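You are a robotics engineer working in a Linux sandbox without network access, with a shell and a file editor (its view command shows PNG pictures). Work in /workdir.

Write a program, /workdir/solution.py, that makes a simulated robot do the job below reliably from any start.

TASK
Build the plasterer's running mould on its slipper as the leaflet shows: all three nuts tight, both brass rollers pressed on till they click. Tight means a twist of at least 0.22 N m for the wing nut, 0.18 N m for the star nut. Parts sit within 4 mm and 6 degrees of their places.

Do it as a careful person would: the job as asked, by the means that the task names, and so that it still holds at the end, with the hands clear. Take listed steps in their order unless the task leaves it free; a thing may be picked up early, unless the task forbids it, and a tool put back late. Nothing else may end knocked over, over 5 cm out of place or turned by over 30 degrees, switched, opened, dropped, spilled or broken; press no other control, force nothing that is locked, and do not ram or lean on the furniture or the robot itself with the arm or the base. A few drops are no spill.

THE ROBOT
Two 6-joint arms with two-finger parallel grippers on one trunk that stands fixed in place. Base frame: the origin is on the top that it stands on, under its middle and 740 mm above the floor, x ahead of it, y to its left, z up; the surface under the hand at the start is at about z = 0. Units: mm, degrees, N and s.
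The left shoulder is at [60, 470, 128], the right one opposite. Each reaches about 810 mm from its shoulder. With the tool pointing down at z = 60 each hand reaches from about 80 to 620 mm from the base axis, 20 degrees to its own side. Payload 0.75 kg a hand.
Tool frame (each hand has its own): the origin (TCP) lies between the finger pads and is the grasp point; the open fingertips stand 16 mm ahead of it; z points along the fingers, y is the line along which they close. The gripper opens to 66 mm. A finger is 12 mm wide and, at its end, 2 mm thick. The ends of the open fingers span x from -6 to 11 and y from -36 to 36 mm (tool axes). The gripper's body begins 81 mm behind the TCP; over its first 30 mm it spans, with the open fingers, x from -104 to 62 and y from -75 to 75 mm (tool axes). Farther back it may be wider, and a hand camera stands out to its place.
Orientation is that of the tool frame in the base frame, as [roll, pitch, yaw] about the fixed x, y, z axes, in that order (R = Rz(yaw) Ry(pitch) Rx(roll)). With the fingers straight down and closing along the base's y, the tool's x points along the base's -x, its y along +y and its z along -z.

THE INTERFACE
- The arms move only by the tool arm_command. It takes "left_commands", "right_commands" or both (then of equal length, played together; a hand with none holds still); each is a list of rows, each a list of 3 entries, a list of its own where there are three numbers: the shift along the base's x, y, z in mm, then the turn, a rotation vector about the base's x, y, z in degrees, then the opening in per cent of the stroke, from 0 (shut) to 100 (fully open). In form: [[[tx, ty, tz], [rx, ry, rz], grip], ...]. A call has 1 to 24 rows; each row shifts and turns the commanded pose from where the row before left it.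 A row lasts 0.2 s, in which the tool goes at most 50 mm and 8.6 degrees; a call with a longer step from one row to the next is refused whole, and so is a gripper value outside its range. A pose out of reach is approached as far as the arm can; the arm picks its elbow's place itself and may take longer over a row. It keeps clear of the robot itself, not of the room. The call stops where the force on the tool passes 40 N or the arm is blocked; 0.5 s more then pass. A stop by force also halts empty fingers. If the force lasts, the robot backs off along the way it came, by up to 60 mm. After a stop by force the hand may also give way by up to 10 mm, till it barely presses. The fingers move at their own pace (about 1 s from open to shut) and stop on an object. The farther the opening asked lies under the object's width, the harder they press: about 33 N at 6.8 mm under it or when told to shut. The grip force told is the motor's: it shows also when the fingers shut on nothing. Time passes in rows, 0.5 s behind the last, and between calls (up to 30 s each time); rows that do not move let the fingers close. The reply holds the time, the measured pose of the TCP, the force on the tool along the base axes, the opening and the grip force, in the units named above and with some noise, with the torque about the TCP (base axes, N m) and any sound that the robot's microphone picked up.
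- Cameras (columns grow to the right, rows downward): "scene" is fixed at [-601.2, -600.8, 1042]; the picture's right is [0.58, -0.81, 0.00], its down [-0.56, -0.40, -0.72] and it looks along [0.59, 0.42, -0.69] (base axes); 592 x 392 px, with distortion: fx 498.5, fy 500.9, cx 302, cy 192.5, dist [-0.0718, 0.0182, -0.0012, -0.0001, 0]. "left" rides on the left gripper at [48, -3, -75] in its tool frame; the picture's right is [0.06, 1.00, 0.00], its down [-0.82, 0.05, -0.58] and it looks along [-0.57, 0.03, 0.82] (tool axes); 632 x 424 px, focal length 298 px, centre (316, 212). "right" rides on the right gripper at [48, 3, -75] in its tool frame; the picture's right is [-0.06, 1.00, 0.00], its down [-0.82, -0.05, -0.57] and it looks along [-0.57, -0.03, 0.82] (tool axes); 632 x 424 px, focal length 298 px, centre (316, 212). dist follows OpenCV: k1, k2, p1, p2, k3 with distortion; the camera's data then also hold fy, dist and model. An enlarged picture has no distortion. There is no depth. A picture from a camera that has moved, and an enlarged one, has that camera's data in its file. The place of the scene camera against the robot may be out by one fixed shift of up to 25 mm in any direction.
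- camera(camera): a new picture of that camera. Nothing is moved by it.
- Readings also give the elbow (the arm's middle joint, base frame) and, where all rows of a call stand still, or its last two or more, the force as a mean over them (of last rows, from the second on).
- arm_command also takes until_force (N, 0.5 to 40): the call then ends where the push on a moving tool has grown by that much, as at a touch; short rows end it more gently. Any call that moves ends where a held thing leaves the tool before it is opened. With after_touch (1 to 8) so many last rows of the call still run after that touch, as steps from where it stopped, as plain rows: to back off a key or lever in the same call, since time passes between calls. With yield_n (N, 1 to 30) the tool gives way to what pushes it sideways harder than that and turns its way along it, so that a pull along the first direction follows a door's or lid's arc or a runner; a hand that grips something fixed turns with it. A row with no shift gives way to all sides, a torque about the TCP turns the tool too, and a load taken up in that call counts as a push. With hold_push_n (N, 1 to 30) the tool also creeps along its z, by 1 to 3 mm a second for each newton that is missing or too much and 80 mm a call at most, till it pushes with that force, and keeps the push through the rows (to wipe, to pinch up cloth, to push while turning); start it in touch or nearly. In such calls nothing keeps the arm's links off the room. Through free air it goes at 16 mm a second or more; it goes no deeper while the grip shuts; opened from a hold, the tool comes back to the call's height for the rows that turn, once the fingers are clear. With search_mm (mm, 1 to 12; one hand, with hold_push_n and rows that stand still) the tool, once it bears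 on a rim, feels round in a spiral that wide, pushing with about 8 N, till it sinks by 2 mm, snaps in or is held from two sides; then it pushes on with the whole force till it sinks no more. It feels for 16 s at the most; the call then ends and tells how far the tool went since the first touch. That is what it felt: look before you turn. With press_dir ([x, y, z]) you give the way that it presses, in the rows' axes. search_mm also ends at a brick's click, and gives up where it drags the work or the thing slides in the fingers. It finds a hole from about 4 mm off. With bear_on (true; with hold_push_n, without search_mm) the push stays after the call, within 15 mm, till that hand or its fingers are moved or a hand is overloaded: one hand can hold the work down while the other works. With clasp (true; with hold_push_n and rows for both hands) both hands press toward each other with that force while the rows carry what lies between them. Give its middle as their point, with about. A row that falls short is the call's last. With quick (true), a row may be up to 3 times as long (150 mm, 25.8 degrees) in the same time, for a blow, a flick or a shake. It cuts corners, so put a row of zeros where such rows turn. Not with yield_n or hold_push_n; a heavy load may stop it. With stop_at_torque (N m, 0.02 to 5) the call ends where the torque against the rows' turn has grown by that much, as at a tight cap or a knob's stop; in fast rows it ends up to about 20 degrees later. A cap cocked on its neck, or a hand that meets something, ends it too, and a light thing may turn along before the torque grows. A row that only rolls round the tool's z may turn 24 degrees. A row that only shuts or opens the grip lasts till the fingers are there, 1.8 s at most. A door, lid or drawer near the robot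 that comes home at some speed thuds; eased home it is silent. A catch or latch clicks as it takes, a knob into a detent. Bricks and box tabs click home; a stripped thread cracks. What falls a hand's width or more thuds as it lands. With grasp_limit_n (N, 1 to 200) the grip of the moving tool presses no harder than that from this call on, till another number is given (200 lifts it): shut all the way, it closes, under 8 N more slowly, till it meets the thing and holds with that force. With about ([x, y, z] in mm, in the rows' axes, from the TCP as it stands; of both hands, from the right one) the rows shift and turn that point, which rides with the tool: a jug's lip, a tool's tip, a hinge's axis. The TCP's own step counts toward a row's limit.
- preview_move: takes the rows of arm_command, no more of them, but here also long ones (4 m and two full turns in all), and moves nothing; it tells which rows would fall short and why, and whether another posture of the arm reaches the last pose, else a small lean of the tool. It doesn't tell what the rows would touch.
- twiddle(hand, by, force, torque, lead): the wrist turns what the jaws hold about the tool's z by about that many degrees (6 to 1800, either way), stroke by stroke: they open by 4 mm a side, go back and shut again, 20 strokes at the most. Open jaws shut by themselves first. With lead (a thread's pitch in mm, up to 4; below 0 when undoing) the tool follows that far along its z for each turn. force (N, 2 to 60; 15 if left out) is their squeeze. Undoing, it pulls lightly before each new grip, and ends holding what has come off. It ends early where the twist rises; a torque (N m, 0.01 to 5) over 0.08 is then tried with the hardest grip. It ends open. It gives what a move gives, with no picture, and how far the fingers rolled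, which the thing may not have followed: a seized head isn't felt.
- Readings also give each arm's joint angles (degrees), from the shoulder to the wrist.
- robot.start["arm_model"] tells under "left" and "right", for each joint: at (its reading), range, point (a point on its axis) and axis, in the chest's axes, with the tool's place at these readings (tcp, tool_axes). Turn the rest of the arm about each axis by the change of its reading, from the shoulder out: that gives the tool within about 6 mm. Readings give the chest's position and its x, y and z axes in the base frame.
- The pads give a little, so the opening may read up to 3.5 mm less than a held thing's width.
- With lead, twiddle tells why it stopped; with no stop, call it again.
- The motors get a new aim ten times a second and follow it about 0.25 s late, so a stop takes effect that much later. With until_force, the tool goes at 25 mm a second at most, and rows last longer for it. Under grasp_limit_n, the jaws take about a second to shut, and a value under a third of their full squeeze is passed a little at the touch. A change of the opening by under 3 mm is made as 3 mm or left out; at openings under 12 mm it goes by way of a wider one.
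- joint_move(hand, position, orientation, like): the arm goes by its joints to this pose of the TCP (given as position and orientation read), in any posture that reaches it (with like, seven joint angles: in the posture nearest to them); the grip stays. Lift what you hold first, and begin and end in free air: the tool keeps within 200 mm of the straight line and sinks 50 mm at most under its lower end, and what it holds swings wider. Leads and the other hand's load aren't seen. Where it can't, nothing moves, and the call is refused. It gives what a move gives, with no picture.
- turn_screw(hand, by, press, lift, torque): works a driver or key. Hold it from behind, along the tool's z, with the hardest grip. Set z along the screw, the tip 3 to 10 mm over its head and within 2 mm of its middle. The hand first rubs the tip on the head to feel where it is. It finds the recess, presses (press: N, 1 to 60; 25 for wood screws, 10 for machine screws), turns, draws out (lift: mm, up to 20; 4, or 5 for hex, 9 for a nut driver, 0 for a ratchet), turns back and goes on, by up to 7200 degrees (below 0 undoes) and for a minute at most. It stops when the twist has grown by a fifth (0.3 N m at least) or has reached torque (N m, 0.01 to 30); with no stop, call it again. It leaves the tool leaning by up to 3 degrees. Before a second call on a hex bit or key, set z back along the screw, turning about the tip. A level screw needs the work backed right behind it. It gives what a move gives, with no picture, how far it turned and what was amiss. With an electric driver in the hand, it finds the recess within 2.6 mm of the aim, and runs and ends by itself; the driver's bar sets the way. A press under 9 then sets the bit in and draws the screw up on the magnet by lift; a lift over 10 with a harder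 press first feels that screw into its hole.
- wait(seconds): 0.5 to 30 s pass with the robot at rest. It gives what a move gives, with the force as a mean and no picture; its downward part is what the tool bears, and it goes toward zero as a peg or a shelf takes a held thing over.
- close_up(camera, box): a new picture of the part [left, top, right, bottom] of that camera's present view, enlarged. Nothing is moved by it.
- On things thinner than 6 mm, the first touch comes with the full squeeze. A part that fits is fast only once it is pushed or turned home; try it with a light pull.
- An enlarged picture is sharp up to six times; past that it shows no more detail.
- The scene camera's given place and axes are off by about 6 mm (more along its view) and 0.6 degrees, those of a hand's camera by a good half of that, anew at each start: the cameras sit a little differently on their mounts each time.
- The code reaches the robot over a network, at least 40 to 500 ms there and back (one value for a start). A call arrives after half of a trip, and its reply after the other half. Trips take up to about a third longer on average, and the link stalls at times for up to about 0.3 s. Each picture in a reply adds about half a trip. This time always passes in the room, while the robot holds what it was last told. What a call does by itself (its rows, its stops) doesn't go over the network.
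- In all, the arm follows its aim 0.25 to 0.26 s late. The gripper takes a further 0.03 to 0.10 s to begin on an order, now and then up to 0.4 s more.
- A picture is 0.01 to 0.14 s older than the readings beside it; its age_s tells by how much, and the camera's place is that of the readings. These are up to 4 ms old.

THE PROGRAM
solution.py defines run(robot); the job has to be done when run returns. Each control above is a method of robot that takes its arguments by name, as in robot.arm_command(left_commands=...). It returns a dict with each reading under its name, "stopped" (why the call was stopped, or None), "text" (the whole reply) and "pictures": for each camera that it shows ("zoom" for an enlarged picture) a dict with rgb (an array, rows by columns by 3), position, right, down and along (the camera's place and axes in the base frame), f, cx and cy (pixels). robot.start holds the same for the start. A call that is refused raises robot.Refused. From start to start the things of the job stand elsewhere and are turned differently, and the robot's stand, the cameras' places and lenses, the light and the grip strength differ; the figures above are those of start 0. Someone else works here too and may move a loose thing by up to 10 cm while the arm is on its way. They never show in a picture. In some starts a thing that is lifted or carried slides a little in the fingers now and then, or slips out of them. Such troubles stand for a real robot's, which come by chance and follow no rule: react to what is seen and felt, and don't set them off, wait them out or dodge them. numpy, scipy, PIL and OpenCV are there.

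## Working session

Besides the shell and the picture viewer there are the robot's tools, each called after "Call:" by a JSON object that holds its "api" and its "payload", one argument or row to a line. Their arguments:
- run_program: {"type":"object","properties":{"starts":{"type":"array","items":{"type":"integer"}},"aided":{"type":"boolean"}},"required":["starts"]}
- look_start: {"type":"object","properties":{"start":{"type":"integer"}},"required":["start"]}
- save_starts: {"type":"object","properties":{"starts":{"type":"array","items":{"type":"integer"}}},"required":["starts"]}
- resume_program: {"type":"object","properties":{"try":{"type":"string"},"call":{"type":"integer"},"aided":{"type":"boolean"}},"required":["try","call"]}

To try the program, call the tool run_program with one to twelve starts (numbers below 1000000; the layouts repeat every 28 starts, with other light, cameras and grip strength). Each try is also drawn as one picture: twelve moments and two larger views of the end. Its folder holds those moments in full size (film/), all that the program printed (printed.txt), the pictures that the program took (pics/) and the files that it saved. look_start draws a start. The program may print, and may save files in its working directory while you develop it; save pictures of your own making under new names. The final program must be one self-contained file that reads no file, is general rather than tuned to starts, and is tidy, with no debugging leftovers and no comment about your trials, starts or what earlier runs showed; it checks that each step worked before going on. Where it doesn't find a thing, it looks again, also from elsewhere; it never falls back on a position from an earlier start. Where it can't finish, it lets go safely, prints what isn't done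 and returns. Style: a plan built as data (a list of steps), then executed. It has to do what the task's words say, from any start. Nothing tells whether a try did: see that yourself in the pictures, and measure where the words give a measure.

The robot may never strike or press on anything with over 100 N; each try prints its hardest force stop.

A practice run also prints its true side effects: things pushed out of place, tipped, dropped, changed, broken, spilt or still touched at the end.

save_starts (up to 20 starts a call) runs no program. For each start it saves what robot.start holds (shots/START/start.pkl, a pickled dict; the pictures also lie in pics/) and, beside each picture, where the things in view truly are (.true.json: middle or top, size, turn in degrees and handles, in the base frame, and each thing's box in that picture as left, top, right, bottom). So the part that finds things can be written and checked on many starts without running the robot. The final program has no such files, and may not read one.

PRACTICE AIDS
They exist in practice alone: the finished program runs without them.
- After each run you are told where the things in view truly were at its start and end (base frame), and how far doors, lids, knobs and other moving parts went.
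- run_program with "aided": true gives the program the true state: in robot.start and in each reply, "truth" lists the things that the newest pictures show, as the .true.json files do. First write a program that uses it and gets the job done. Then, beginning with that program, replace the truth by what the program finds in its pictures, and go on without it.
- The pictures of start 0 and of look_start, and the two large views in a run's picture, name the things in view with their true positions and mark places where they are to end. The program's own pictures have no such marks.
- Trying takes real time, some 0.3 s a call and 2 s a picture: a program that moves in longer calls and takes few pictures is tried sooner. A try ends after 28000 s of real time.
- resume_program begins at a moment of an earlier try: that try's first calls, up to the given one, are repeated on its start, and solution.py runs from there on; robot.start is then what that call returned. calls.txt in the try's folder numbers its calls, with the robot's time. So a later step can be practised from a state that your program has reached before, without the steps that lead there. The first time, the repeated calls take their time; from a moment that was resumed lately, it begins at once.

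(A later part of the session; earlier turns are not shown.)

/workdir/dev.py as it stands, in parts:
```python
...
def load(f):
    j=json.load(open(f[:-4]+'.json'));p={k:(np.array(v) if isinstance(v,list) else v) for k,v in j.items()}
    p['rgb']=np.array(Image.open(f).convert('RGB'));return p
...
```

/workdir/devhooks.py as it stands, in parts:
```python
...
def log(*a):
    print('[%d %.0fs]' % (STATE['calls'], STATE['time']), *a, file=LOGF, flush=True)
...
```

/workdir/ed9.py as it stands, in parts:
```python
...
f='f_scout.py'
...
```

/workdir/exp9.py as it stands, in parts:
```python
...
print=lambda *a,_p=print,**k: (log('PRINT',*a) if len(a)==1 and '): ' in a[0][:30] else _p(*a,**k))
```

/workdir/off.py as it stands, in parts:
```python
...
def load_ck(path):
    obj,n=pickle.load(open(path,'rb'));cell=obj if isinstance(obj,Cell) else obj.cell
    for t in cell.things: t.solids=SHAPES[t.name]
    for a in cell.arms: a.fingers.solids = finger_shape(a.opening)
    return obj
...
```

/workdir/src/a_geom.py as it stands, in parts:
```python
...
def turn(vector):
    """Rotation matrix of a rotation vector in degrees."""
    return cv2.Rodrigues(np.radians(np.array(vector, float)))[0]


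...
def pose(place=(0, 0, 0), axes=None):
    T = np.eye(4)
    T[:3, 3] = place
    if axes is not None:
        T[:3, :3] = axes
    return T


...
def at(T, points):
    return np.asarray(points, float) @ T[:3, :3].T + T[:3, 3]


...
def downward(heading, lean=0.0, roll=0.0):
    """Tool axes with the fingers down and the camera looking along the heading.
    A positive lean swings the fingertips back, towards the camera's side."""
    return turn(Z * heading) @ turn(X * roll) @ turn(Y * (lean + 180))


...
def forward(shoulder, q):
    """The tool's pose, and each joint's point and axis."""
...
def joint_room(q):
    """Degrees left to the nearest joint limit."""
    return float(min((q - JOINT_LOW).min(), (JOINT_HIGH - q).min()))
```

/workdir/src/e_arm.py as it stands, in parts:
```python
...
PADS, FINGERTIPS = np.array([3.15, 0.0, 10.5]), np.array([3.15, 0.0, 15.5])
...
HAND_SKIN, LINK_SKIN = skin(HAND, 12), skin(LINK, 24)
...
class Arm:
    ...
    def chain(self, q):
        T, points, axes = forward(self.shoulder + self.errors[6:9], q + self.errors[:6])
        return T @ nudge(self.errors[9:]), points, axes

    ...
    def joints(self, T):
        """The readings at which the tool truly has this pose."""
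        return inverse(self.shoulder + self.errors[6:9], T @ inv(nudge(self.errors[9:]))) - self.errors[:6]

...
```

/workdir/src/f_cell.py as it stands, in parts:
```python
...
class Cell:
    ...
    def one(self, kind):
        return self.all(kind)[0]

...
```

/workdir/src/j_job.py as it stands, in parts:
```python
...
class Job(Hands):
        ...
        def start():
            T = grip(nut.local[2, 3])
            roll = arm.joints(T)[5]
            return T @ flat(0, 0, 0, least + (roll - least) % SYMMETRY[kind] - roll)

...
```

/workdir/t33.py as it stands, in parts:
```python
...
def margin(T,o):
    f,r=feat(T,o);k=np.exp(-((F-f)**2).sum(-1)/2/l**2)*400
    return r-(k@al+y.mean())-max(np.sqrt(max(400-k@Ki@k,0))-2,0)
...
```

Call:
{"api": "run_program", "payload": {
  "starts": [65,68,90,140,141,142,143,144,145,147,148,151],
  "aided": true
}}

```text
start 65: the program ran to its end; ended at 1427 s after 1204 calls; force stops 0; side effects: none; picture: runs/037_start65/film.png
truly, at the start (base frame, mm): mould slipper middle [137.0, -26.0, 27.0], turned -85.0 degrees; mould stock middle [215.0, 195.0, 83.0], turned -90.0 degrees; zinc template middle [161.0, 314.0, 89.0], turned -90.0 degrees; mould brace middle [144.0, -322.0, 48.0], turned -105.0 degrees; thick washer middle [47.0, -266.0, 11.0], turned -88.0 degrees; mould brace middle [226.0, -350.0, 48.0], turned -113.0 degrees; thick washer middle [12.0, -340.0, 21.0], turned -90.0 degrees; wing nut middle [82.0, -261.0, 20.0], turned -85.0 degrees; guide roller middle [31.0, 179.0, 9.0], turned -90.0 degrees; wing nut middle [65.0, -330.0, 20.0], turned -74.0 degrees; guide roller middle [127.0, 255.0, 9.0], turned -113.0 degrees; star nut middle [5.0, 329.0, 15.0], turned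 -76.0 degrees; masking tape roll middle [510.0, 450.0, 18.0], turned -90.0 degrees
truly, at the end (base frame, mm): mould slipper middle [190.0, 5.0, 27.0], turned -89.0 degrees; mould stock middle [190.0, 5.0, 83.0], turned -90.0 degrees; zinc template middle [176.0, 2.0, 98.0], turned -90.0 degrees; mould brace middle [233.0, -60.0, 69.0], turned -89.0 degrees; thick washer middle [234.0, -101.0, 36.0], turned -92.0 degrees; mould brace middle [231.0, 71.0, 69.0], turned 91.0 degrees; wing nut middle [234.0, -101.0, 50.0], turned -109.0 degrees; guide roller middle [142.0, -111.0, 31.0], turned -89.0 degrees; wing nut middle [230.0, 113.0, 50.0], turned -179.0 degrees; guide roller middle [138.0, 119.0, 31.0], turned -53.0 degrees; star nut middle [202.0, 5.0, 164.0], turned -67.0 degrees; masking tape roll middle [510.0, 450.0, 18.0], turned -90.0 degrees
full failed [] real 3231 sim 1426

start 68: the program ran to its end; ended at 762 s after 740 calls; force stops 0; side effects: none; picture: runs/037_start68/film.png
truly, at the start (base frame, mm): mould slipper middle [199.0, -59.0, 27.0], turned -81.0 degrees; mould stock middle [215.0, 195.0, 83.0], turned -90.0 degrees; zinc template middle [161.0, 314.0, 89.0], turned -90.0 degrees; mould brace middle [186.0, -294.0, 48.0], turned -76.0 degrees; thick washer middle [29.0, -281.0, 11.0], turned -97.0 degrees; mould brace middle [317.0, -322.0, 48.0], turned -104.0 degrees; thick washer middle [12.0, -340.0, 21.0], turned -90.0 degrees; wing nut middle [75.0, -263.0, 20.0], turned -61.0 degrees; guide roller middle [115.0, 124.0, 9.0], turned -76.0 degrees; wing nut middle [62.0, -334.0, 20.0], turned -96.0 degrees; guide roller middle [12.0, 208.0, 9.0], turned -69.0 degrees; star nut middle [51.0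, 312.0, 15.0], turned -105.0 degrees; masking tape roll middle [510.0, 450.0, 18.0], turned -90.0 degrees; leaflet middle [445.0, -8.0, 133.0], turned -85.0 degrees
truly, at the end (base frame, mm): mould slipper middle [210.0, -2.0, 27.0], turned -89.0 degrees; mould stock middle [210.0, -2.0, 83.0], turned -89.0 degrees; zinc template middle [161.0, 314.0, 89.0], turned -90.0 degrees; mould brace middle [253.0, -67.0, 70.0], turned -89.0 degrees; thick washer middle [254.0, -107.0, 37.0], turned -120.0 degrees; mould brace middle [251.0, 65.0, 70.0], turned 91.0 degrees; thick washer middle [4.0, -335.0, 18.0], turned -98.0 degrees; wing nut middle [75.0, -263.0, 20.0], turned -61.0 degrees; guide roller middle [115.0, 124.0, 9.0], turned -76.0 degrees; wing nut middle [293.0, -257.0, 12.0], turned -160.0 degrees; guide roller middle [12.0, 208.0, 9.0], turned -69.0 degrees; star nut middle [51.0, 312.0, 15.0], turned -105.0 degrees; masking tape roll middle [510.0, 450.0, 18.0], turned -90.0 degrees
full failed [('fit', 'washer')] real 2302 sim 762

start 90: the program ran to its end; ended at 1768 s after 1669 calls; force stops 0; side effects: none; picture: runs/037_start90/film.png
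truly, at the start (base frame, mm): mould slipper middle [197.0, 2.0, 27.0], turned -79.0 degrees; mould stock middle [215.0, 195.0, 83.0], turned -90.0 degrees; zinc template middle [161.0, 314.0, 89.0], turned -90.0 degrees; mould brace middle [150.0, -311.0, 48.0], turned -72.0 degrees; thick washer middle [12.0, -260.0, 21.0], turned -90.0 degrees; mould brace middle [314.0, -196.0, 48.0], turned -91.0 degrees; thick washer middle [12.0, -340.0, 21.0], turned -90.0 degrees; wing nut middle [82.0, -248.0, 20.0], turned -68.0 degrees; guide roller middle [22.0, 157.0, 9.0], turned -105.0 degrees; wing nut middle [58.0, -325.0, 20.0], turned -118.0 degrees; guide roller middle [76.0, 143.0, 9.0], turned -103.0 degrees; star nut middle [68.0, 345.0, 15.0], turned -108.0 degrees; masking tape roll middle [510.0, 450.0, 18.0], turned -90.0 degrees
truly, at the end (base frame, mm): mould slipper middle [195.0, -3.0, 27.0], turned -88.0 degrees; mould stock middle [195.0, -3.0, 83.0], turned -88.0 degrees; zinc template middle [180.0, -5.0, 98.0], turned -89.0 degrees; mould brace middle [239.0, -67.0, 69.0], turned -88.0 degrees; thick washer middle [240.0, -108.0, 36.0], turned -118.0 degrees; mould brace middle [234.0, 64.0, 69.0], turned 92.0 degrees; wing nut middle [233.0, 105.0, 50.0], turned -34.0 degrees; guide roller middle [149.0, -120.0, 31.0], turned -115.0 degrees; wing nut middle [241.0, -108.0, 50.0], turned -102.0 degrees; guide roller middle [141.0, 110.0, 31.0], turned -112.0 degrees; star nut middle [207.0, -3.0, 164.0], turned -74.0 degrees; masking tape roll middle [510.0, 450.0, 18.0], turned -90.0 degrees
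full failed [] real 3974 sim 1768

start 140: the program ran to its end; ended at 973 s after 748 calls; force stops 0; side effects: none; picture: runs/037_start140/film.png
truly, at the start (base frame, mm): mould slipper middle [146.0, 2.0, 27.0], turned -83.0 degrees; mould stock middle [215.0, 195.0, 83.0], turned -90.0 degrees; zinc template middle [161.0, 314.0, 89.0], turned -90.0 degrees; mould brace middle [152.0, -267.0, 48.0], turned -66.0 degrees; thick washer middle [15.0, -275.0, 16.0], turned -93.0 degrees; mould brace middle [380.0, -300.0, 48.0], turned -133.0 degrees; thick washer middle [12.0, -340.0, 21.0], turned -90.0 degrees; wing nut middle [68.0, -249.0, 20.0], turned -59.0 degrees; guide roller middle [69.0, 199.0, 9.0], turned -110.0 degrees; wing nut middle [77.0, -338.0, 20.0], turned -109.0 degrees; guide roller middle [32.0, 148.0, 9.0], turned -111.0 degrees; star nut middle [31.0, 327.0, 15.0], turned -90.0 degrees; masking tape roll middle [510.0, 450.0, 18.0], turned -90.0 degrees
truly, at the end (base frame, mm): mould slipper middle [199.0, -3.0, 27.0], turned -91.0 degrees; mould stock middle [199.0, -3.0, 83.0], turned -90.0 degrees; zinc template middle [236.0, -88.0, 46.0], turned 76.0 degrees; mould brace middle [239.0, -69.0, 70.0], turned -90.0 degrees; thick washer middle [239.0, -110.0, 37.0], turned 36.0 degrees; mould brace middle [285.0, -312.0, 11.0], turned -150.0 degrees; thick washer middle [12.0, -340.0, 21.0], turned -90.0 degrees; guide roller middle [72.0, 191.0, 9.0], turned -115.0 degrees; wing nut middle [239.0, -110.0, 58.0], turned 90.0 degrees; guide roller middle [150.0, 113.0, 31.0], turned -137.0 degrees; star nut middle [211.0, -3.0, 170.0], turned -170.0 degrees; masking tape roll middle [510.0,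 450.0, 18.0], turned -90.0 degrees; leaflet middle [419.0, 27.0, 133.0], turned -98.0 degrees
short failed [('fit', 'template')] real 2222 sim 972

start 141: the program ran to its end; ended at 906 s after 664 calls; force stops 0; side effects: none; picture: runs/037_start141/film.png
truly, at the start (base frame, mm): mould slipper middle [178.0, -1.0, 27.0], turned -110.0 degrees; mould stock middle [215.0, 195.0, 83.0], turned -90.0 degrees; zinc template middle [161.0, 314.0, 89.0], turned -90.0 degrees; mould brace middle [200.0, -229.0, 48.0], turned -96.0 degrees; thick washer middle [12.0, -260.0, 21.0], turned -90.0 degrees; mould brace middle [267.0, -263.0, 48.0], turned -102.0 degrees; thick washer middle [32.0, -313.0, 11.0], turned -97.0 degrees; wing nut middle [63.0, -256.0, 20.0], turned -81.0 degrees; guide roller middle [43.0, 166.0, 9.0], turned -100.0 degrees; wing nut middle [80.0, -323.0, 20.0], turned -96.0 degrees; guide roller middle [-36.0, 197.0, 9.0], turned -73.0 degrees; star nut middle [67.0, 316.0, 15.0], turned -119.0 degrees; masking tape roll middle [510.0, 450.0, 18.0], turned -90.0 degrees; leaflet middle [458.0, -152.0, 133.0], turned -78.0 degrees
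truly, at the end (base frame, mm): mould slipper middle [208.0, 0.0, 27.0], turned -90.0 degrees; mould stock middle [209.0, 0.0, 83.0], turned -90.0 degrees; zinc template middle [194.0, -1.0, 98.0], turned -90.0 degrees; mould brace middle [250.0, -66.0, 70.0], turned -90.0 degrees; thick washer middle [12.0, -260.0, 21.0], turned -90.0 degrees; mould brace middle [338.0, -139.0, 35.0], turned -76.0 degrees; thick washer middle [249.0, -107.0, 37.0], turned 103.0 degrees; wing nut middle [250.0, -107.0, 58.0], turned -19.0 degrees; guide roller middle [159.0, 115.0, 31.0], turned -97.0 degrees; wing nut middle [172.0, -226.0, 7.0], turned -128.0 degrees; guide roller middle [-36.0, 197.0, 9.0], turned -73.0 degrees; star nut middle [169.0, 148.0, 25.0], turned 41.0 degrees; masking tape roll middle [510.0, 450.0, 18.0], turned -90.0 degrees; leaflet middle [458.0, -152.0, 133.0], turned -78.0 degrees
short failed [('fit', 'star nut')] real 2217 sim 906

start 142: the program ran to its end; ended at 1834 s after 1238 calls; force stops 0; side effects: none; picture: runs/037_start142/film.png
truly, at the start (base frame, mm): mould slipper middle [212.0, -24.0, 27.0], turned -74.0 degrees; mould stock middle [215.0, 195.0, 83.0], turned -90.0 degrees; zinc template middle [161.0, 314.0, 89.0], turned -90.0 degrees; mould brace middle [177.0, -349.0, 48.0], turned -92.0 degrees; thick washer middle [23.0, -282.0, 11.0], turned -101.0 degrees; mould brace middle [256.0, -339.0, 48.0], turned -117.0 degrees; thick washer middle [16.0, -320.0, 11.0], turned -88.0 degrees; wing nut middle [81.0, -267.0, 20.0], turned -61.0 degrees; guide roller middle [136.0, 157.0, 9.0], turned -88.0 degrees; wing nut middle [67.0, -329.0, 20.0], turned -98.0 degrees; guide roller middle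 [-2.0, 285.0, 9.0], turned -76.0 degrees; star nut middle [-6.0, 228.0, 15.0], turned -63.0 degrees; masking tape roll middle [510.0, 450.0, 18.0], turned -90.0 degrees; leaflet middle [485.0, -46.0, 133.0], turned -86.0 degrees
truly, at the end (base frame, mm): mould slipper middle [214.0, 5.0, 27.0], turned -88.0 degrees; mould stock middle [214.0, 5.0, 83.0], turned -88.0 degrees; zinc template middle [161.0, 314.0, 89.0], turned -90.0 degrees; mould brace middle [290.0, -264.0, 48.0], turned -141.0 degrees; thick washer middle [23.0, -282.0, 11.0], turned -101.0 degrees; mould brace middle [259.0, -74.0, 95.0], turned -88.0 degrees; thick washer middle [317.0, -326.0, 3.0], turned -107.0 degrees; wing nut middle [81.0, -267.0, 20.0], turned -61.0 degrees; guide roller middle [136.0, 157.0, 9.0], turned -88.0 degrees; wing nut middle [67.0, -329.0, 20.0], turned -98.0 degrees; guide roller middle [-2.0, 285.0, 9.0], turned -76.0 degrees; star nut middle [-6.0, 228.0, 15.0], turned -63.0 degrees; leaflet middle [485.0, -46.0, 133.0], turned -86.0 degrees; masking tape roll middle [510.0, 450.0, 18.0], turned -90.0 degrees
short failed [('fit', 'brace'), 'late'] real 4159 sim 1834

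start 143: the program ran to its end; ended at 1805 s after 486 calls; force stops 0; side effects: none; picture: runs/037_start143/film.png
truly, at the start (base frame, mm): mould slipper middle [159.0, 7.0, 27.0], turned -101.0 degrees; mould stock middle [215.0, 195.0, 83.0], turned -90.0 degrees; zinc template middle [161.0, 314.0, 89.0], turned -90.0 degrees; mould brace middle [172.0, -272.0, 48.0], turned -102.0 degrees; thick washer middle [26.0, -300.0, 11.0], turned -86.0 degrees; mould brace middle [289.0, -260.0, 48.0], turned -92.0 degrees; thick washer middle [28.0, -340.0, 16.0], turned -88.0 degrees; wing nut middle [68.0, -263.0, 20.0], turned -79.0 degrees; guide roller middle [173.0, 240.0, 9.0], turned -51.0 degrees; wing nut middle [65.0, -340.0, 20.0], turned -94.0 degrees; guide roller middle [120.0, 224.0, 9.0], turned -103.0 degrees; star nut middle [37.0, 264.0, 15.0], turned -55.0 degrees; masking tape roll middle [510.0, 450.0, 18.0], turned -90.0 degrees; leaflet middle [478.0, -107.0, 133.0], turned -98.0 degrees
truly, at the end (base frame, mm): mould slipper middle [213.0, -5.0, 27.0], turned -90.0 degrees; mould stock middle [212.0, -5.0, 83.0], turned -90.0 degrees; zinc template middle [285.0, 132.0, 28.0], turned 49.0 degrees; mould brace middle [255.0, -70.0, 70.0], turned -90.0 degrees; thick washer middle [255.0, -111.0, 37.0], turned -105.0 degrees; mould brace middle [182.0, -86.0, 33.0], turned -88.0 degrees; thick washer middle [28.0, -340.0, 16.0], turned -88.0 degrees; wing nut middle [254.0, -112.0, 58.0], turned -39.0 degrees; guide roller middle [173.0, 240.0, 9.0], turned -51.0 degrees; wing nut middle [65.0, -340.0, 20.0], turned -94.0 degrees; guide roller middle [120.0, 224.0, 9.0], turned -103.0 degrees; star nut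 middle [37.0, 264.0, 15.0], turned -55.0 degrees; leaflet middle [478.0, -107.0, 133.0], turned -98.0 degrees; masking tape roll middle [510.0, 450.0, 18.0], turned -90.0 degrees
short failed ['late'] real 4172 sim 1805

start 144: the program ran to its end; ended at 1673 s after 1076 calls; force stops 1, the hardest at 46 N; side effects: none; picture: runs/037_start144/film.png
truly, at the start (base frame, mm): mould slipper middle [169.0, -57.0, 27.0], turned -104.0 degrees; mould stock middle [215.0, 195.0, 83.0], turned -90.0 degrees; zinc template middle [161.0, 314.0, 89.0], turned -90.0 degrees; mould brace middle [187.0, -315.0, 48.0], turned -87.0 degrees; thick washer middle [27.0, -289.0, 11.0], turned -93.0 degrees; mould brace middle [296.0, -346.0, 48.0], turned -89.0 degrees; thick washer middle [27.0, -341.0, 16.0], turned -82.0 degrees; wing nut middle [70.0, -267.0, 20.0], turned -77.0 degrees; guide roller middle [115.0, 202.0, 9.0], turned -93.0 degrees; wing nut middle [83.0, -328.0, 20.0], turned -101.0 degrees; guide roller middle [53.0, 220.0, 9.0], turned -83.0 degrees; star nut middle [167.0, 393.0, 15.0], turned -101.0 degrees; masking tape roll middle [510.0, 450.0, 18.0], turned -90.0 degrees; leaflet middle [486.0, -107.0, 133.0], turned -93.0 degrees
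truly, at the end (base frame, mm): mould slipper middle [212.0, -8.0, 27.0], turned -92.0 degrees; mould stock middle [211.0, -8.0, 83.0], turned -92.0 degrees; zinc template middle [197.0, -9.0, 98.0], turned -92.0 degrees; mould brace middle [187.0, -315.0, 48.0], turned -87.0 degrees; thick washer middle [249.0, -116.0, 37.0], turned 118.0 degrees; mould brace middle [251.0, -75.0, 70.0], turned -92.0 degrees; thick washer middle [27.0, -341.0, 16.0], turned -82.0 degrees; wing nut middle [109.0, -205.0, 7.0], turned -85.0 degrees; guide roller middle [165.0, 108.0, 31.0], turned -108.0 degrees; wing nut middle [250.0, -116.0, 58.0], turned -153.0 degrees; guide roller middle [53.0, 220.0, 9.0], turned -83.0 degrees; star nut middle [223.0, -8.0, 170.0], turned -73.0 degrees; masking tape roll middle [512.0, 450.0, 18.0], turned -90.0 degrees; leaflet middle [486.0, -107.0, 133.0], turned -93.0 degrees
short failed [] real 3323 sim 1673

start 145: the program ran to its end; ended at 1096 s after 716 calls; force stops 0; side effects: none; picture: runs/037_start145/film.png
truly, at the start (base frame, mm): mould slipper middle [216.0, -59.0, 27.0], turned -96.0 degrees; mould stock middle [215.0, 195.0, 83.0], turned -90.0 degrees; zinc template middle [161.0, 314.0, 89.0], turned -90.0 degrees; mould brace middle [133.0, -307.0, 48.0], turned -80.0 degrees; thick washer middle [12.0, -260.0, 21.0], turned -90.0 degrees; mould brace middle [201.0, -327.0, 48.0], turned -106.0 degrees; thick washer middle [15.0, -323.0, 16.0], turned -111.0 degrees; wing nut middle [80.0, -251.0, 20.0], turned -75.0 degrees; guide roller middle [101.0, 123.0, 9.0], turned -91.0 degrees; wing nut middle [61.0, -337.0, 20.0], turned -114.0 degrees; guide roller middle [99.0, 267.0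, 9.0], turned -109.0 degrees; star nut middle [12.0, 298.0, 15.0], turned -115.0 degrees; masking tape roll middle [510.0, 450.0, 18.0], turned -90.0 degrees; leaflet middle [480.0, -161.0, 133.0], turned -95.0 degrees
truly, at the end (base frame, mm): mould slipper middle [207.0, -1.0, 27.0], turned -88.0 degrees; mould stock middle [207.0, -1.0, 83.0], turned -88.0 degrees; zinc template middle [193.0, -3.0, 98.0], turned -88.0 degrees; mould brace middle [133.0, -310.0, 48.0], turned -79.0 degrees; thick washer middle [253.0, -106.0, 37.0], turned -36.0 degrees; mould brace middle [252.0, -65.0, 70.0], turned -88.0 degrees; thick washer middle [15.0, -323.0, 16.0], turned -111.0 degrees; wing nut middle [253.0, -106.0, 58.0], turned 52.0 degrees; guide roller middle [152.0, 112.0, 31.0], turned -103.0 degrees; wing nut middle [299.0, -144.0, 7.0], turned 171.0 degrees; guide roller middle [157.0, 146.0, 12.0], turned -178.0 degrees; star nut middle [219.0, -1.0, 170.0], turned 132.0 degrees; masking tape roll middle [510.0, 450.0, 18.0], turned -90.0 degrees; leaflet middle [480.0, -161.0, 133.0], turned -95.0 degrees
short failed [] real 2568 sim 1096

start 147: the program ran to its end; ended at 1963 s after 1674 calls; force stops 0; side effects: none; picture: runs/037_start147/film.png
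truly, at the start (base frame, mm): mould slipper middle [156.0, -38.0, 27.0], turned -85.0 degrees; mould stock middle [215.0, 195.0, 83.0], turned -90.0 degrees; zinc template middle [161.0, 314.0, 89.0], turned -90.0 degrees; mould brace middle [150.0, -349.0, 48.0], turned -53.0 degrees; thick washer middle [13.0, -279.0, 11.0], turned -90.0 degrees; mould brace middle [242.0, -349.0, 48.0], turned -101.0 degrees; thick washer middle [12.0, -340.0, 21.0], turned -90.0 degrees; wing nut middle [59.0, -261.0, 20.0], turned -63.0 degrees; guide roller middle [121.0, 199.0, 9.0], turned -72.0 degrees; wing nut middle [72.0, -341.0, 20.0], turned -101.0 degrees; guide roller middle [-13.0, 189.0, 9.0], turned -90.0 degrees; star nut middle [41.0, 281.0, 15.0], turned -71.0 degrees; masking tape roll middle [510.0, 450.0, 18.0], turned -90.0 degrees
truly, at the end (base frame, mm): mould slipper middle [213.0, 2.0, 27.0], turned -90.0 degrees; mould stock middle [213.0, 2.0, 83.0], turned -89.0 degrees; zinc template middle [219.0, 137.0, 25.0], turned -117.0 degrees; mould brace middle [150.0, -349.0, 48.0], turned -53.0 degrees; thick washer middle [13.0, -279.0, 11.0], turned -90.0 degrees; mould brace middle [255.0, -64.0, 70.0], turned -89.0 degrees; thick washer middle [11.0, -340.0, 21.0], turned -90.0 degrees; wing nut middle [256.0, -105.0, 58.0], turned 61.0 degrees; guide roller middle [121.0, 199.0, 9.0], turned -72.0 degrees; wing nut middle [72.0, -341.0, 20.0], turned -101.0 degrees; guide roller middle [-13.0, 189.0, 9.0], turned -90.0 degrees; star nut middle [41.0, 281.0, 15.0], turned -71.0 degrees; leaflet middle [449.0, -72.0, 133.0], turned -105.0 degrees; masking tape roll middle [510.0, 450.0, 18.0], turned -90.0 degrees
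short failed [('fit', 'washer'), 'late'] real 4151 sim 1963

start 148: the program ran to its end; ended at 1974 s after 802 calls; force stops 0; side effects: none; picture: runs/037_start148/film.png
truly, at the start (base frame, mm): mould slipper middle [198.0, -28.0, 27.0], turned -81.0 degrees; mould stock middle [215.0, 195.0, 83.0], turned -90.0 degrees; zinc template middle [161.0, 314.0, 89.0], turned -90.0 degrees; mould brace middle [144.0, -257.0, 48.0], turned -64.0 degrees; thick washer middle [12.0, -260.0, 21.0], turned -90.0 degrees; mould brace middle [309.0, -280.0, 48.0], turned -101.0 degrees; thick washer middle [29.0, -323.0, 11.0], turned -92.0 degrees; wing nut middle [59.0, -254.0, 20.0], turned -76.0 degrees; guide roller middle [-18.0, 130.0, 9.0], turned -59.0 degrees; wing nut middle [75.0, -326.0, 20.0], turned -115.0 degrees; guide roller middle [142.0, 264.0, 9.0], turned -90.0 degrees; star nut middle [-37.0, 208.0, 15.0], turned -92.0 degrees; masking tape roll middle [510.0, 450.0, 18.0], turned -90.0 degrees
truly, at the end (base frame, mm): mould slipper middle [211.0, 0.0, 27.0], turned -90.0 degrees; mould stock middle [211.0, 0.0, 83.0], turned -89.0 degrees; zinc template middle [262.0, 122.0, 14.0], turned -21.0 degrees; mould brace middle [253.0, -66.0, 70.0], turned -90.0 degrees; thick washer middle [254.0, -107.0, 37.0], turned -145.0 degrees; mould brace middle [273.0, -137.0, 11.0], turned -143.0 degrees; thick washer middle [29.0, -323.0, 11.0], turned -92.0 degrees; wing nut middle [254.0, -107.0, 58.0], turned -19.0 degrees; guide roller middle [-18.0, 130.0, 9.0], turned -59.0 degrees; wing nut middle [227.0, -152.0, 13.0], turned 34.0 degrees; guide roller middle [142.0, 264.0, 9.0], turned -90.0 degrees; star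 nut middle [131.0, 10.0, 13.0], turned -90.0 degrees; leaflet middle [459.0, 31.0, 133.0], turned -75.0 degrees
short failed [('fit', 'template'), 'late'] real 4168 sim 1895

start 151: the program ran to its end; ended at 918 s after 615 calls; force stops 0; side effects: none; picture: runs/037_start151/film.png
truly, at the start (base frame, mm): mould slipper middle [198.0, 6.0, 27.0], turned -100.0 degrees; mould stock middle [215.0, 195.0, 83.0], turned -90.0 degrees; zinc template middle [161.0, 314.0, 89.0], turned -90.0 degrees; mould brace middle [155.0, -284.0, 48.0], turned -102.0 degrees; thick washer middle [12.0, -275.0, 16.0], turned -87.0 degrees; mould brace middle [275.0, -241.0, 48.0], turned -108.0 degrees; thick washer middle [27.0, -326.0, 11.0], turned -84.0 degrees; wing nut middle [77.0, -247.0, 20.0], turned -70.0 degrees; guide roller middle [75.0, 92.0, 9.0], turned -67.0 degrees; wing nut middle [64.0, -331.0, 20.0], turned -97.0 degrees; guide roller middle [87.0, 237.0, 9.0], turned -100.0 degrees; star nut middle [27.0, 252.0, 15.0], turned -119.0 degrees; masking tape roll middle [510.0, 450.0, 18.0], turned -90.0 degrees; leaflet middle [430.0, 39.0, 133.0], turned -93.0 degrees
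truly, at the end (base frame, mm): mould slipper middle [205.0, -6.0, 27.0], turned -93.0 degrees; mould stock middle [204.0, -6.0, 83.0], turned -93.0 degrees; zinc template middle [257.0, 113.0, 14.0], turned -56.0 degrees; mould brace middle [243.0, -74.0, 70.0], turned -93.0 degrees; thick washer middle [242.0, -114.0, 37.0], turned -158.0 degrees; mould brace middle [329.0, -235.0, 11.0], turned -105.0 degrees; thick washer middle [27.0, -326.0, 11.0], turned -84.0 degrees; wing nut middle [158.0, -169.0, 7.0], turned -20.0 degrees; guide roller middle [160.0, 111.0, 31.0], turned -89.0 degrees; wing nut middle [242.0, -114.0, 58.0], turned 107.0 degrees; guide roller middle [99.0, 215.0, 9.0], turned -103.0 degrees; star nut middle [216.0, -7.0, 170.0], turned -124.0 degrees; masking tape roll middle [510.0, 450.0, 18.0], turned -90.0 degrees; leaflet middle [430.0, 39.0, 133.0], turned -93.0 degrees
short failed [('fit', 'template')] real 2370 sim 918
```

```bash
cd /workdir; cat > ev2.sh <<'E'
#!/bin/bash
# ev2.sh RUN [from to]: main events
grep -h "STEP\|TROUBLE\|shift\|move \|drag\|DROPPED\|FOUND\|LOST\|REACH\|seated\|stopped: [a-zA-Z]*[^e] " runs/$1/log.txt | awk -F'[][ ]' -v a=${2:-0} -v b=${3:-99999} '$2>=a && $2<=b' | sed 's/array//g; s/\(\.[0-9]\)[0-9]*/\1/g; s/  */ /g; s/\[ /[/g; s/np.float64//g' | cut -c1-${W:-170}
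E
chmod +x ev2.sh; ./ev2.sh 037_start68 150 | head -50; ./ev2.sh 037_start147 100 | head -70
```

```text
[164 280s] seated brace [-0.3 -0.2 0.9 0.2 -0.1 0.1 ]
[164 280s] STEP 6 fit washer right real 755
[164 280s] REACH washer [(([5., -342., 18., -0., 0., -0.]), 0), (([22., -283., 8., 0., 0., 58.]), 0)] [(([29., -281., 11.]), 0), (([12., -340., 21.]), 0)]
[234 285s] move washer cost 4.5 [3.8 -6.6 16.1 -77.3 -133.9 -19.2] 30.8
[271 330s] seated washer [0.4 0.2 0.8 -0.0 0.0 0.1]
[271 330s] STEP 7 fit washer left real 882
[271 330s] REACH washer [(([5., -342., 18., -0., 0., -0.]), 0)] [(([254., -107., 37.]), 0), (([12., -340., 21.]), 0)]
[443 382s] shift right wing nut [289.8 -260. 0. ] cost 3.7 [-4.1 -7.1 16.1 -137.9 -79.6 -39.5] 34.5
[618 462s] shift right washer [248.0 -2.8 146.5] cost 13.4 [6.8 7.0 10.4 73.0 -108.1 1.8] 32.2
[630 474s] TROUBLE the washer slipped out of the fingers
[630 474s] LOST washer [7.1 -344.7 26.9 0.8 4.8 -4.1]
[641 485s] LOST template [171.1 314.9 13.9 -0.0 -0.0 0.2]
[658 542s] FOUND template [172.1 313.8 13.9 -0.2 0.2 0.2]
[739 726s] FOUND washer [5.1 -335.4 25.8 -34.4 -28.9 3.3 ]
[739 726s] REACH washer [(([5., -335., 26., -34., -29., 3.]), 45)] [(([254., -107., 37.]), 0), (([4., -335., 18.]), 54)]
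[739 726s] TROUBLE the left hand can't get at the washer
[739 726s] REACH washer [(([5., -335., 26., -34., -29., 3.]), 45)] [(([254., -107., 37.]), 0), (([4., -335., 18.]), 54)]
[739 726s] TROUBLE the left hand can't get at the washer
[739 726s] REACH washer [(([5., -335., 26., -34., -29., 3.]), 45)] [(([254., -107., 37.]), 0), (([4., -335., 18.]), 54)]
[739 726s] TROUBLE the left hand can't get at the washer
[739 726s] REACH washer [(([5., -335., 26., -34., -29., 3.]), 45)] [(([254., -107., 37.]), 0), (([4., -335., 18.]), 54)]
[739 726s] TROUBLE the left hand can't get at the washer
[739 726s] REACH washer [(([5., -335., 26., -34., -29., 3.]), 45)] [(([254., -107., 37.]), 0), (([4., -335., 18.]), 54)]
[739 726s] TROUBLE the left hand can't get at the washer
[739 726s] REACH washer [(([5., -335., 26., -34., -29., 3.]), 45)] [(([254., -107., 37.]), 0), (([4., -335., 18.]), 54)]
[739 726s] TROUBLE the left hand can't get at the washer
[739 726s] REACH washer [(([5., -335., 26., -34., -29., 3.]), 45)] [(([254., -107., 37.]), 0), (([4., -335., 18.]), 54)]
[739 726s] TROUBLE the left hand can't get at the washer
[739 726s] REACH washer [(([5., -335., 26., -34., -29., 3.]), 45)] [(([254., -107., 37.]), 0), (([4., -335., 18.]), 54)]
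[739 726s] TROUBLE the left hand can't get at the washer
[739 726s] REACH washer [(([5., -335., 26., -34., -29., 3.]), 45)] [(([254., -107., 37.]), 0), (([4., -335., 18.]), 54)]
[739 726s] TROUBLE the left hand can't get at the washer
[103 241s] DROPPED stock [222.4 35.2 104.3 -0.0 -0.1 -0.1 ]
[103 241s] TROUBLE the stock slipped out of the fingers
[103 241s] LOST stock [222.4 35.2 104.3 -0.0 -0.1 -0.1 ]
[109 249s] FOUND stock [168.6 26.0 31.2 67.5 -59.6 -64.8]
[109 249s] REACH stock [(([169., 26., 31., 68., -60., -65.]), 84)] [(([116., 22., 40.]), 83)]
[118 272s] shift left stock [320. 381. 9.] cost 3.7 [26.5 9.3 56.2 58.1 -58.1 75.7] 66.1
[141 305s] move stock cost 6.7 [26.5 9.6 63.2 100.8 -100.8 41.7] 66.1
[173 353s] seated stock [-0.2 -0.3 0.9 0.0 -0.0 0.1]
[173 353s] STEP 3 fit brace right real 951
[173 353s] REACH brace [(([139., -354., 0., 0., -0., 37.]), 0), (([231., -356., -0., -0., 0., -12.]), 0)] [(([150., -349., 48.]), 0), (([242., -349., 48.]), 0)]
[173 353s] move brace cost 2.4 [0. 24.8 64.8 -123.6 123.6 7.5] 29.8
[187 378s] DROPPED brace [239.6 -104.6 71.0 0.1 -0.2 -1.0]
[187 378s] TROUBLE the brace slipped out of the fingers
[187 378s] LOST brace [239.6 -104.6 71.0 0.1 -0.2 -1.0]
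[208 496s] FOUND brace [269.0 -194.8 11.6 1.1 55.3 -2.5]
[208 496s] REACH brace [(([138., -354., 0., 0., 0., 36.]), 0), (([269., -195., 12., 1., 55., -3.]), 55)] [(([150., -349., 48.]), 0), (([317., -190., 39.]), 54)]
[208 496s] shift right brace [260. -350. 0.] cost 6.4 [-10.2 49.2 25.8 161.4 -0. 79.6] 27.5
[235 550s] move brace cost 2.5 [0. 24.8 64.8 -123.6 123.6 7.5] 29.8
[267 594s] seated brace [0.0 -0.1 0.2 -0.1 0.1 0.1]
[267 594s] STEP 4 fit washer right real 1523
[267 594s] REACH washer [(([2., -283., 8., 0., 0., 84.]), 0), (([1., -344., 18., -0., 0., 0.]), 0)] [(([13., -279., 11.]), 0), (([12., -340., 21.]), 0)]
[347 617s] shift right wing nut [229.8 -260. 0. ] cost 3.7 [-2.9 5.1 17.4 147.8 -85.3 20.7] 30.8
[362 678s] DROPPED wing nut [203.5 -232.8 30.8 3.5 -1.4 -75.6 ]
[362 678s] TROUBLE the wing nut slipped out of the fingers
[362 678s] LOST wing nut [203.5 -232.8 30.8 3.5 -1.4 -75.6 ]
[368 687s] FOUND wing nut [145.5 -226.7 -0. -0. 0. 56.9]
[368 687s] REACH washer [(([2., -283., 8., 0., 0., 84.]), 0), (([1., -344., 18., -0., 0., 0.]), 0)] [(([13., -279., 11.]), 0), (([12., -340., 21.]), 0)]
[471 759s] move washer cost 13.8 [3.1 1.8 18.9 157.4 42.1 -51.1] 26.7
[484 792s] TROUBLE the fingers don't get round the washer
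[487 796s] REACH washer [(([2., -283., 8., 0., 0., 84.]), 0), (([1., -344., 18., -0., 0., 0.]), 0)] [(([13., -279., 11.]), 0), (([11., -340., 21.]), 0)]
[591 884s] TROUBLE the right hand can't get at the washer
[593 898s] REACH washer [(([2., -283., 8., 0., 0., 84.]), 0), (([1., -344., 18., -0., 0., 0.]), 0)] [(([13., -279., 11.]), 0), (([11., -340., 21.]), 0)]
[705 966s] TROUBLE the right hand can't get at the washer
[707 992s] REACH washer [(([2., -283., 8., 0., 0., 84.]), 0), (([1., -344., 18., -0., 0., 0.]), 0)] [(([13., -279., 11.]), 0), (([11., -340., 21.]), 0)]
[828 1062s] TROUBLE the right hand can't get at the washer
[830 1088s] REACH washer [(([2., -283., 8., 0., 0., 84.]), 0), (([1., -344., 18., -0., 0., 0.]), 0)] [(([13., -279., 11.]), 0), (([11., -340., 21.]), 0)]
[958 1163s] TROUBLE the right hand can't get at the washer
[960 1189s] REACH washer [(([2., -283., 8., 0., 0., 84.]), 0), (([1., -344., 18., -0., 0., 0.]), 0)] [(([13., -279., 11.]), 0), (([11., -340., 21.]), 0)]
[1090 1264s] TROUBLE the right hand can't get at the washer
[1090 1264s] REACH washer [(([2., -283., 8., 0., 0., 84.]), 0), (([1., -344., 18., -0., 0., 0.]), 0)] [(([13., -279., 11.]), 0), (([11., -340., 21.]), 0)]
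[1221 1363s] TROUBLE the right hand can't get at the washer
[1221 1363s] REACH washer [(([2., -283., 8., 0., 0., 84.]), 0), (([1., -344., 18., -0., 0., 0.]), 0)] [(([13., -279., 11.]), 0), (([11., -340., 21.]), 0)]
[1352 1461s] TROUBLE the right hand can't get at the washer
[1352 1461s] REACH washer [(([2., -283., 8., 0., 0., 84.]), 0), (([1., -344., 18., -0., 0., 0.]), 0)] [(([13., -279., 11.]), 0), (([11., -340., 21.]), 0)]
[1483 1559s] TROUBLE the right hand can't get at the washer
[1485 1589s] STEP 5 fit wing nut right real 3540
[1485 1589s] REACH wing nut [(([146., -227., -0., -0., 0., 57.]), 0), (([61., -346., 8., 0., -0., -12.]), 0)] [(([155., -223., 12.]), 0), (([72., -341., 20.]), 0)]
[1485 1589s] move wing nut cost 2.6 [1.2 2.0 18.0 -88.2 152.8 3.0] 28.7
[1500 1610s] DROPPED wing nut [240.3 -119.1 85. -0.1 0.1 34.1]
[1500 1610s] TROUBLE the wing nut slipped out of the fingers
[1500 1610s] LOST wing nut [240.3 -119.1 85. -0.1 0.1 34.1]
[1506 1619s] FOUND wing nut [190.3 -162.3 -8.4 -1.1 -3.2 50.2]
[1506 1619s] REACH wing nut [(([190., -162., -8., -1., -3., 50.]), 3), (([61., -345., 8., 0., -0., -12.]), 0)] [(([200., -160., 12.]), 0), (([72., -341., 20.]), 0)]
[1506 1619s] move wing nut cost 4.1 [-0. -20.0 26.9 -123.1 -123.1 -8.6] 17.9
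[1520 1645s] DROPPED wing nut [250.6 -95.2 90.5 -1.4 -0.8 92.6 ]
[1520 1645s] TROUBLE the wing nut slipped out of the fingers
[1520 1645s] LOST wing nut [250.6 -95.2 90.5 -1.4 -0.8 92.6 ]
[1538 1759s] FOUND wing nut [225.4 -130. 27.0 25.6 -36.1 -103.4]
[1538 1759s] REACH wing nut [(([225., -130., 27., 26., -36., -103.]), 38), (([61., -345., 8., -0., -0., -12.]), 0)] [(([228., -123., 34.]), 0), (([72., -341., 20.]), 0)]
[1538 1759s] move wing nut cost 4.8 [0. 1.1 17.9 114.9 114.9 -22.8] 23.7
[1544 1775s] TROUBLE the wing nut isn't where it was
[1544 1775s] LOST wing nut [225.4 -130. 27.0 25.6 -36.1 -103.4]
[1550 1786s] FOUND wing nut [219.6 -127.8 21.8 -0. -0. 71.0]
[1550 1786s] REACH wing nut [(([220., -128., 22., -0., -0., 71.]), 0), (([61., -345., 8., -0., -0., -12.]), 0)] [(([228., -123., 34.]), 0), (([72., -341., 20.]), 0)]
[1550 1786s] move wing nut cost 2.7 [1.2 -2.0 18.0 88.2 152.8 -3.0] 28.7
[1617 1869s] seated wing nut [-3.7 5.2 -4.8 -0.1 0.3 -0.6]
[1617 1869s] TROUBLE the wing nut doesn't sit right
[1619 1873s] REACH wing nut [(([249., -122., 41., -0., -0., 149.]), 0), (([61., -345., 8., -0., -0., -12.]), 0)] [(([257., -115., 46.]), 0), (([72., -341., 20.]), 0)]
[1619 1873s] move wing nut cost 2.7 [0.8 -1.4 18.4 86.4 149.7 -6.0] 28.8
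[1652 1910s] seated wing nut [-0.2 -0.1 -0.2 0.3 0.3 0.8]
```

```bash
cd /workdir && cat t33.py; grep -v "preview" runs/037_start147/log.txt | awk -F'[][ ]' '$2>=471 && $2<=487' | cut -c1-200; grep -v "preview" runs/037_start68/log.txt | awk -F'[][ ]' '$2>=618 && $2<=631' | cut -c1-220; ls exp*.py; ls runs/03[0-4]* -d
```

```text
exec(open('off.py').read())
from scipy.optimize import differential_evolution
Ts,op=pickle.load(open('bound.pkl','rb'));S=np.array([60,-470,0.]);sh=np.array([60,-470,128.])
def feat(T,o):
    # in the frame that turns with the place of the tool
    u=unit((T[:3,3]-S)*(1,1,0));B=np.c_[u,np.cross(Z,u),Z].T;y=B@T[:3,1];side=np.sign(y[0]+.3*y[1]);z=B@T[:3,2]
    return np.r_[z*2,y*side,T[2,3]/60,o/80,side*.2],norm((T[:3,3]-S)[:2])
F,y=map(np.array,zip(*[feat(T,o) for T,o in zip(Ts,op)]));l=.7
Ki=np.linalg.inv(np.exp(-((F[:,None]-F)**2).sum(-1)/2/l**2)*400+np.eye(len(F))*.5);al=Ki@(y-y.mean());print((al/np.diag(Ki)).std())
def margin(T,o):
    f,r=feat(T,o);k=np.exp(-((F-f)**2).sum(-1)/2/l**2)*400
    return r-(k@al+y.mean())-max(np.sqrt(max(400-k@Ki@k,0))-2,0)
if __name__=='__main__':
  for run in sorted(glob.glob('runs/031*')):
    cks=sorted(glob.glob(run+'/ck*'));J=load_ck(cks[5]);c=J.cell;arm=c.right;W=at(c.one('tray').pose,(-28,-40,20.5));out=[]
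    def parts(p):
        hd,lean,roll,px,pz=p;axes=downward(hd,lean)@turn(X*roll);T=pose(W-axes@np.array([px,0,pz]),axes);q=arm.joints(T)
        return margin(forward(sh,q)[0],27+abs(roll)/15),joint_room(q),at(T,HAND_SKIN)[:,2].min(),q
    def cost(p):
        m,j,h,q=parts(p);return -m+5*max(1-j,0)+max(17-h,0)
    for mr in (.1,10,20,30):
        r=differential_evolution(cost,[(0,360),(-70,70),(-mr,mr),(1,5.3),(9,13)],maxiter=25,popsize=10,seed=1,polish=False);out.append('%5.1f(%3d %3d %3d)'%(-r.fun,*r.x[:3]))
    print(run[-2:],*out,arm.errors[:6].round(1),flush=True)
[471 759s] move washer cost 13.811533632561046 [  3.14   1.81  18.93 157.43  42.18 -51.15] 26.748156112076952
[476 784s]   fit 476 right tray q 0.99 n 166 step [ 1.66  0.18  0.75 -0.05 -0.33  0.08] sd [0.96 1.01 0.93 0.23 0.23 0.23]
[476 784s]   fit 476 right washer q 0.96 n 43 step [-0.13 -0.11 -0.06 -0.01 -0.   -0.  ] sd [1.7  0.93 1.45 0.16 0.17 0.48]
[477 784s]   fit 477 right washer q 0.94 n 96 step [-0.63 -0.31 -0.44 -0.01  0.   -0.  ] sd [1.69 0.91 1.43 0.14 0.16 0.48]
[480 787s]   fit 480 right washer q 0.97 n 85 step [-0.6  -0.43 -0.18  0.01  0.02 -0.02] sd [1.5  0.87 1.13 0.15 0.16 0.48]
[483 790s] arm_command {} stopped: None right hand out of reach, approached as far as the arm can: row 1 (row 1: the arm would meet the robot's body; short by 3.0 mm and 0.0 degrees)
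[484 792s] arm_command {} stopped: None right hand out of reach, approached as far as the arm can: row 1 (row 1: the arm would meet the robot's body; short by 11.0 mm and 1.0 degrees)
[484 792s]    off [-1.24  3.43  5.65 -0.71 -0.37 -0.19] True
[484 792s] PRINT fit washer (right): the fingers don't get round the washer
[484 792s] TROUBLE the fingers don't get round the washer
[487 796s] REACH washer [(array([   2., -283.,    8.,    0.,    0.,   84.]), 0), (array([   1., -344.,   18.,   -0.,    0.,    0.]), 0)] [(array([  13., -279.,   11.]), 0), (array([  11., -340.,   21.
[618 462s] shift right washer [248.08  -2.88 146.52] cost 13.421869501607137 [   6.89    7.05   10.4    73.07 -108.16    1.86] 32.27341062051133
[622 468s]   fit 622 right tray q 0.98 n 144 step [ 0.49  0.12  0.22 -0.05 -0.07  0.03] sd [0.91 0.95 1.   0.23 0.23 0.23]
[622 468s]   fit 622 right washer q 0.98 n 53 step [ 0.31  0.16  0.57 -0.02  0.03  0.02] sd [1.14 0.5  2.25 0.15 0.2  0.55]
[623 468s]   fit 623 right washer q 0.97 n 122 step [-0.51 -0.19 -0.91 -0.01 -0.   -0.01] sd [1.13 0.47 2.24 0.14 0.19 0.54]
[626 471s]   fit 626 right washer q 0.99 n 125 step [-0.3  -0.05 -0.74 -0.01  0.02 -0.  ] sd [0.98 0.35 1.88 0.15 0.19 0.52]
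[628 472s]    off [-0.35  0.46  0.17  0.17  0.1   0.05] False
[630 474s] PRINT fit washer (left): the washer slipped out of the fingers
[630 474s] TROUBLE the washer slipped out of the fingers
[630 474s] LOST washer [   7.1  -344.76   26.94    0.86    4.81   -4.15]
exp1.py
exp2.py
exp3.py
exp4.py
exp5.py
exp6.py
exp7.py
exp8.py
exp9.py
runs/030_start56
runs/030_start59
runs/030_start60
runs/030_start61
runs/030_start66
runs/030_start67
runs/030_start69
runs/031_start56
runs/031_start57
runs/031_start58
runs/031_start59
runs/031_start60
runs/031_start61
runs/031_start62
runs/031_start63
runs/032_start0
runs/033_start62
runs/034_start57
```

```bash
cd /workdir && cat > t61.py <<'E'
exec(open('off.py').read())
Ts,op=pickle.load(open('bound.pkl','rb'));Ts=np.array(Ts);op=np.array(op);S=np.array([60,-470,0.])
d=Ts[:,:3,3]-S
print(len(Ts),np.unique(op.round()),'bearing',np.percentile(np.degrees(np.arctan2(d[:,1],d[:,0])),[0,10,25,50,75,90,100]),'z',np.percentile(d[:,2],[0,10,50,90,100]),'r',np.percentile(np.hypot(d[:,0],d[:,1]),[0,10,50,90,100]))
st=pickle.load(open('shots/0/start.pkl','rb'));print(st['arm_model']['right'])
E
python3 t61.py; cat exp3.py | head -40; grep -l bound.pkl *.py
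```

```text
400 [ 0. 27. 45.] bearing [105.52 106.43 106.76 107.39 107.9  108.4  109.29] z [23.41 25.99 30.09 33.9  35.99] r [119.08 129.59 142.44 155.33 166.66]
{'at': [25.66, -14.84, 0.0, 100.73, 0.2, 94.89, 25.6], 'range': [[-175.0, 175.0], [-104.0, 70.0], [0.0, 0.0], [2.0, 178.0], [-175.0, 175.0], [-105.0, 126.0], [-175.0, 175.0]], 'point': [[60.0, -470.0, -48.0], [60.0, -470.0, 0.0], [60.0, -470.0, 0.0], [42.6, -478.3, 305.3], [222.4, -391.9, 319.6], [312.4, -348.7, 326.8], [310.9, -349.0, 222.0]], 'axis': [[0.0, 0.0, 1.0], [-0.4331, 0.9013, 0.0], [0.0, 0.0, 0.0], [-0.4331, 0.9013, 0.0], [0.899, 0.432, 0.0716], [-0.4333, 0.9012, 0.0035], [-0.0138, -0.0028, -0.9999]], 'slides': [False, False, False, False, False, False, False], 'tcp': [309.7, -349.3, 127.0], 'tool_axes': [[-0.9999, -0.0005, 0.013], [-0.0005, 1.0, -0.0028], [-0.013, -0.0028, -0.9999]]}
def run(robot):
    robot=Counted(robot);t0=time.time()
    c=Cell(robot);L,R=c.arms;rng=np.random.default_rng(3)
    try:
      for A in c.arms:
        for i in range(9):
            while 1:
                d=rng.uniform(200,570);a=rng.uniform(10,70) if d<400 else rng.uniform(55,72)
                axes=downward(rng.uniform(0,360),rng.uniform(-45,45)*(i%3>0))
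                T=pose((A.shoulder+turn(Z*-A.sign*a)@X*d+axes[:,2]*200)*(1,1,0)+Z*rng.uniform(200,220),axes);q=A.joints(T)
                if joint_room(q)>3 and q[2]>35 and T[0,3]>110 and T[0,3]<330 and at(T,HAND_SKIN)[:,0].max()<400 and c.room(A,[q],c.around(A)).min()>24: break
            A.follow([A.q-np.eye(6)[1]*8,q-np.eye(6)[1]*8,q])
            for k in range(8):
                A.line(moved(T,rng.normal(size=3)*(1.5 if k%2 else 5)*(k<6)))
                if k==7: A.follow([A.q]);A.follow([A.q])
        A.follow([A.q-np.eye(6)[1]*8,A.joints(c.home(A))])
    except Exception: log(traceback.format_exc())
    finish()
t30.py
t31.py
t32.py
t33.py
t47.py
t61.py
```

```bash
cd /workdir && cat > t62.py <<'E'
s=open('t33.py').read();exec(s[:s.index("if __name__")])
for run in sys.argv[1:]:
    cks=sorted(glob.glob('runs/'+run+'/ck*'));J=load_ck(cks[6 if len(cks)>11 or '68' in run else 4]);c=J.cell;arm=c.right;W=at(c.one('tray').pose,(-28,-40,20.5));out=[]
    def parts(p):
        hd,lean,roll,px,pz=p;axes=downward(hd,lean)@turn(X*roll);T=pose(W-axes@np.array([px,0,pz]),axes);q=arm.joints(T)
        return margin(forward(sh,q)[0],26.5+abs(roll)/15),joint_room(q),at(T,HAND_SKIN)[:,2].min(),q
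    def cost(p):
        m,j,h,q=parts(p);return -m+5*max(1-j,0)+max(14-h,0)
    for mr in (.1,10,20,30,40):
        r=differential_evolution(cost,[(0,360),(-75,75),(-mr,mr),(1,5.3),(9,13)],maxiter=30,popsize=10,seed=1,polish=False);out.append('%5.1f(%3d %3d %3d)'%(-r.fun,*r.x[:3]))
    q=parts(r.x)[3];print(run[-7:],*out,'read-true',(at(forward(sh,q)[0],PADS)-at(arm.chain(q)[0],PADS)+W-(12,-340,20.5)).round(1),flush=True)
E
python3 t62.py 037_start65 037_start68 037_start90 037_start147 037_start140 035_start84 035_start91 035_start68
```

```text
1.9081797545455776
start65  12.0(226 -55   0)  12.0(225 -55   0)  17.1( 69  42 -19)  11.2(186 -46 -29)  24.8(279 -35  39) read-true [-0.5  1.2 -2.6]
start68   6.3(226 -55   0)   6.1(230 -55   3)   6.1(231 -54   4)   5.9(230 -55   3)  18.5(280 -31  39) read-true [ 2.5 -5.  -3.6]
start90   4.8(228 -52   0)   7.4( 58  44  -9)   3.3(194 -53 -19)  19.5( 90  31 -29)  22.6(104  30 -39) read-true [ 3.4 -4.2  0.8]
tart147  23.6(228 -55   0)  22.7( 49  49  -2)  24.7( 72  45 -19)  23.5(206 -53 -17)  34.0(102  32 -39) read-true [-13.9  11.9  -0.2]
tart140  13.0(222 -50   0)  16.3( 62  47  -9)  18.6( 76  43 -19)  22.4(275 -26  29)  31.9(108  29 -39) read-true [-6.9  4.9  5.2]
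start84  13.7(222 -51   0)  17.4( 61  47  -9)  16.1( 22  46  18)  18.5(188 -50 -28)  32.3(106  30 -39) read-true [-8.6  6.   5.2]
start91  23.8(228 -57   0)  22.8( 56  47  -7)  24.6( 71  45 -19)  23.9(196 -51 -25)  34.2(102  32 -39) read-true [-13.1  12.2  -0.7]
start68   6.3(226 -55   0)   6.0(223 -54  -2)   6.2(231 -54   4)   5.6(188 -47 -28)  18.5(281 -32  39) read-true [ 2.5 -4.9 -3.6]
```

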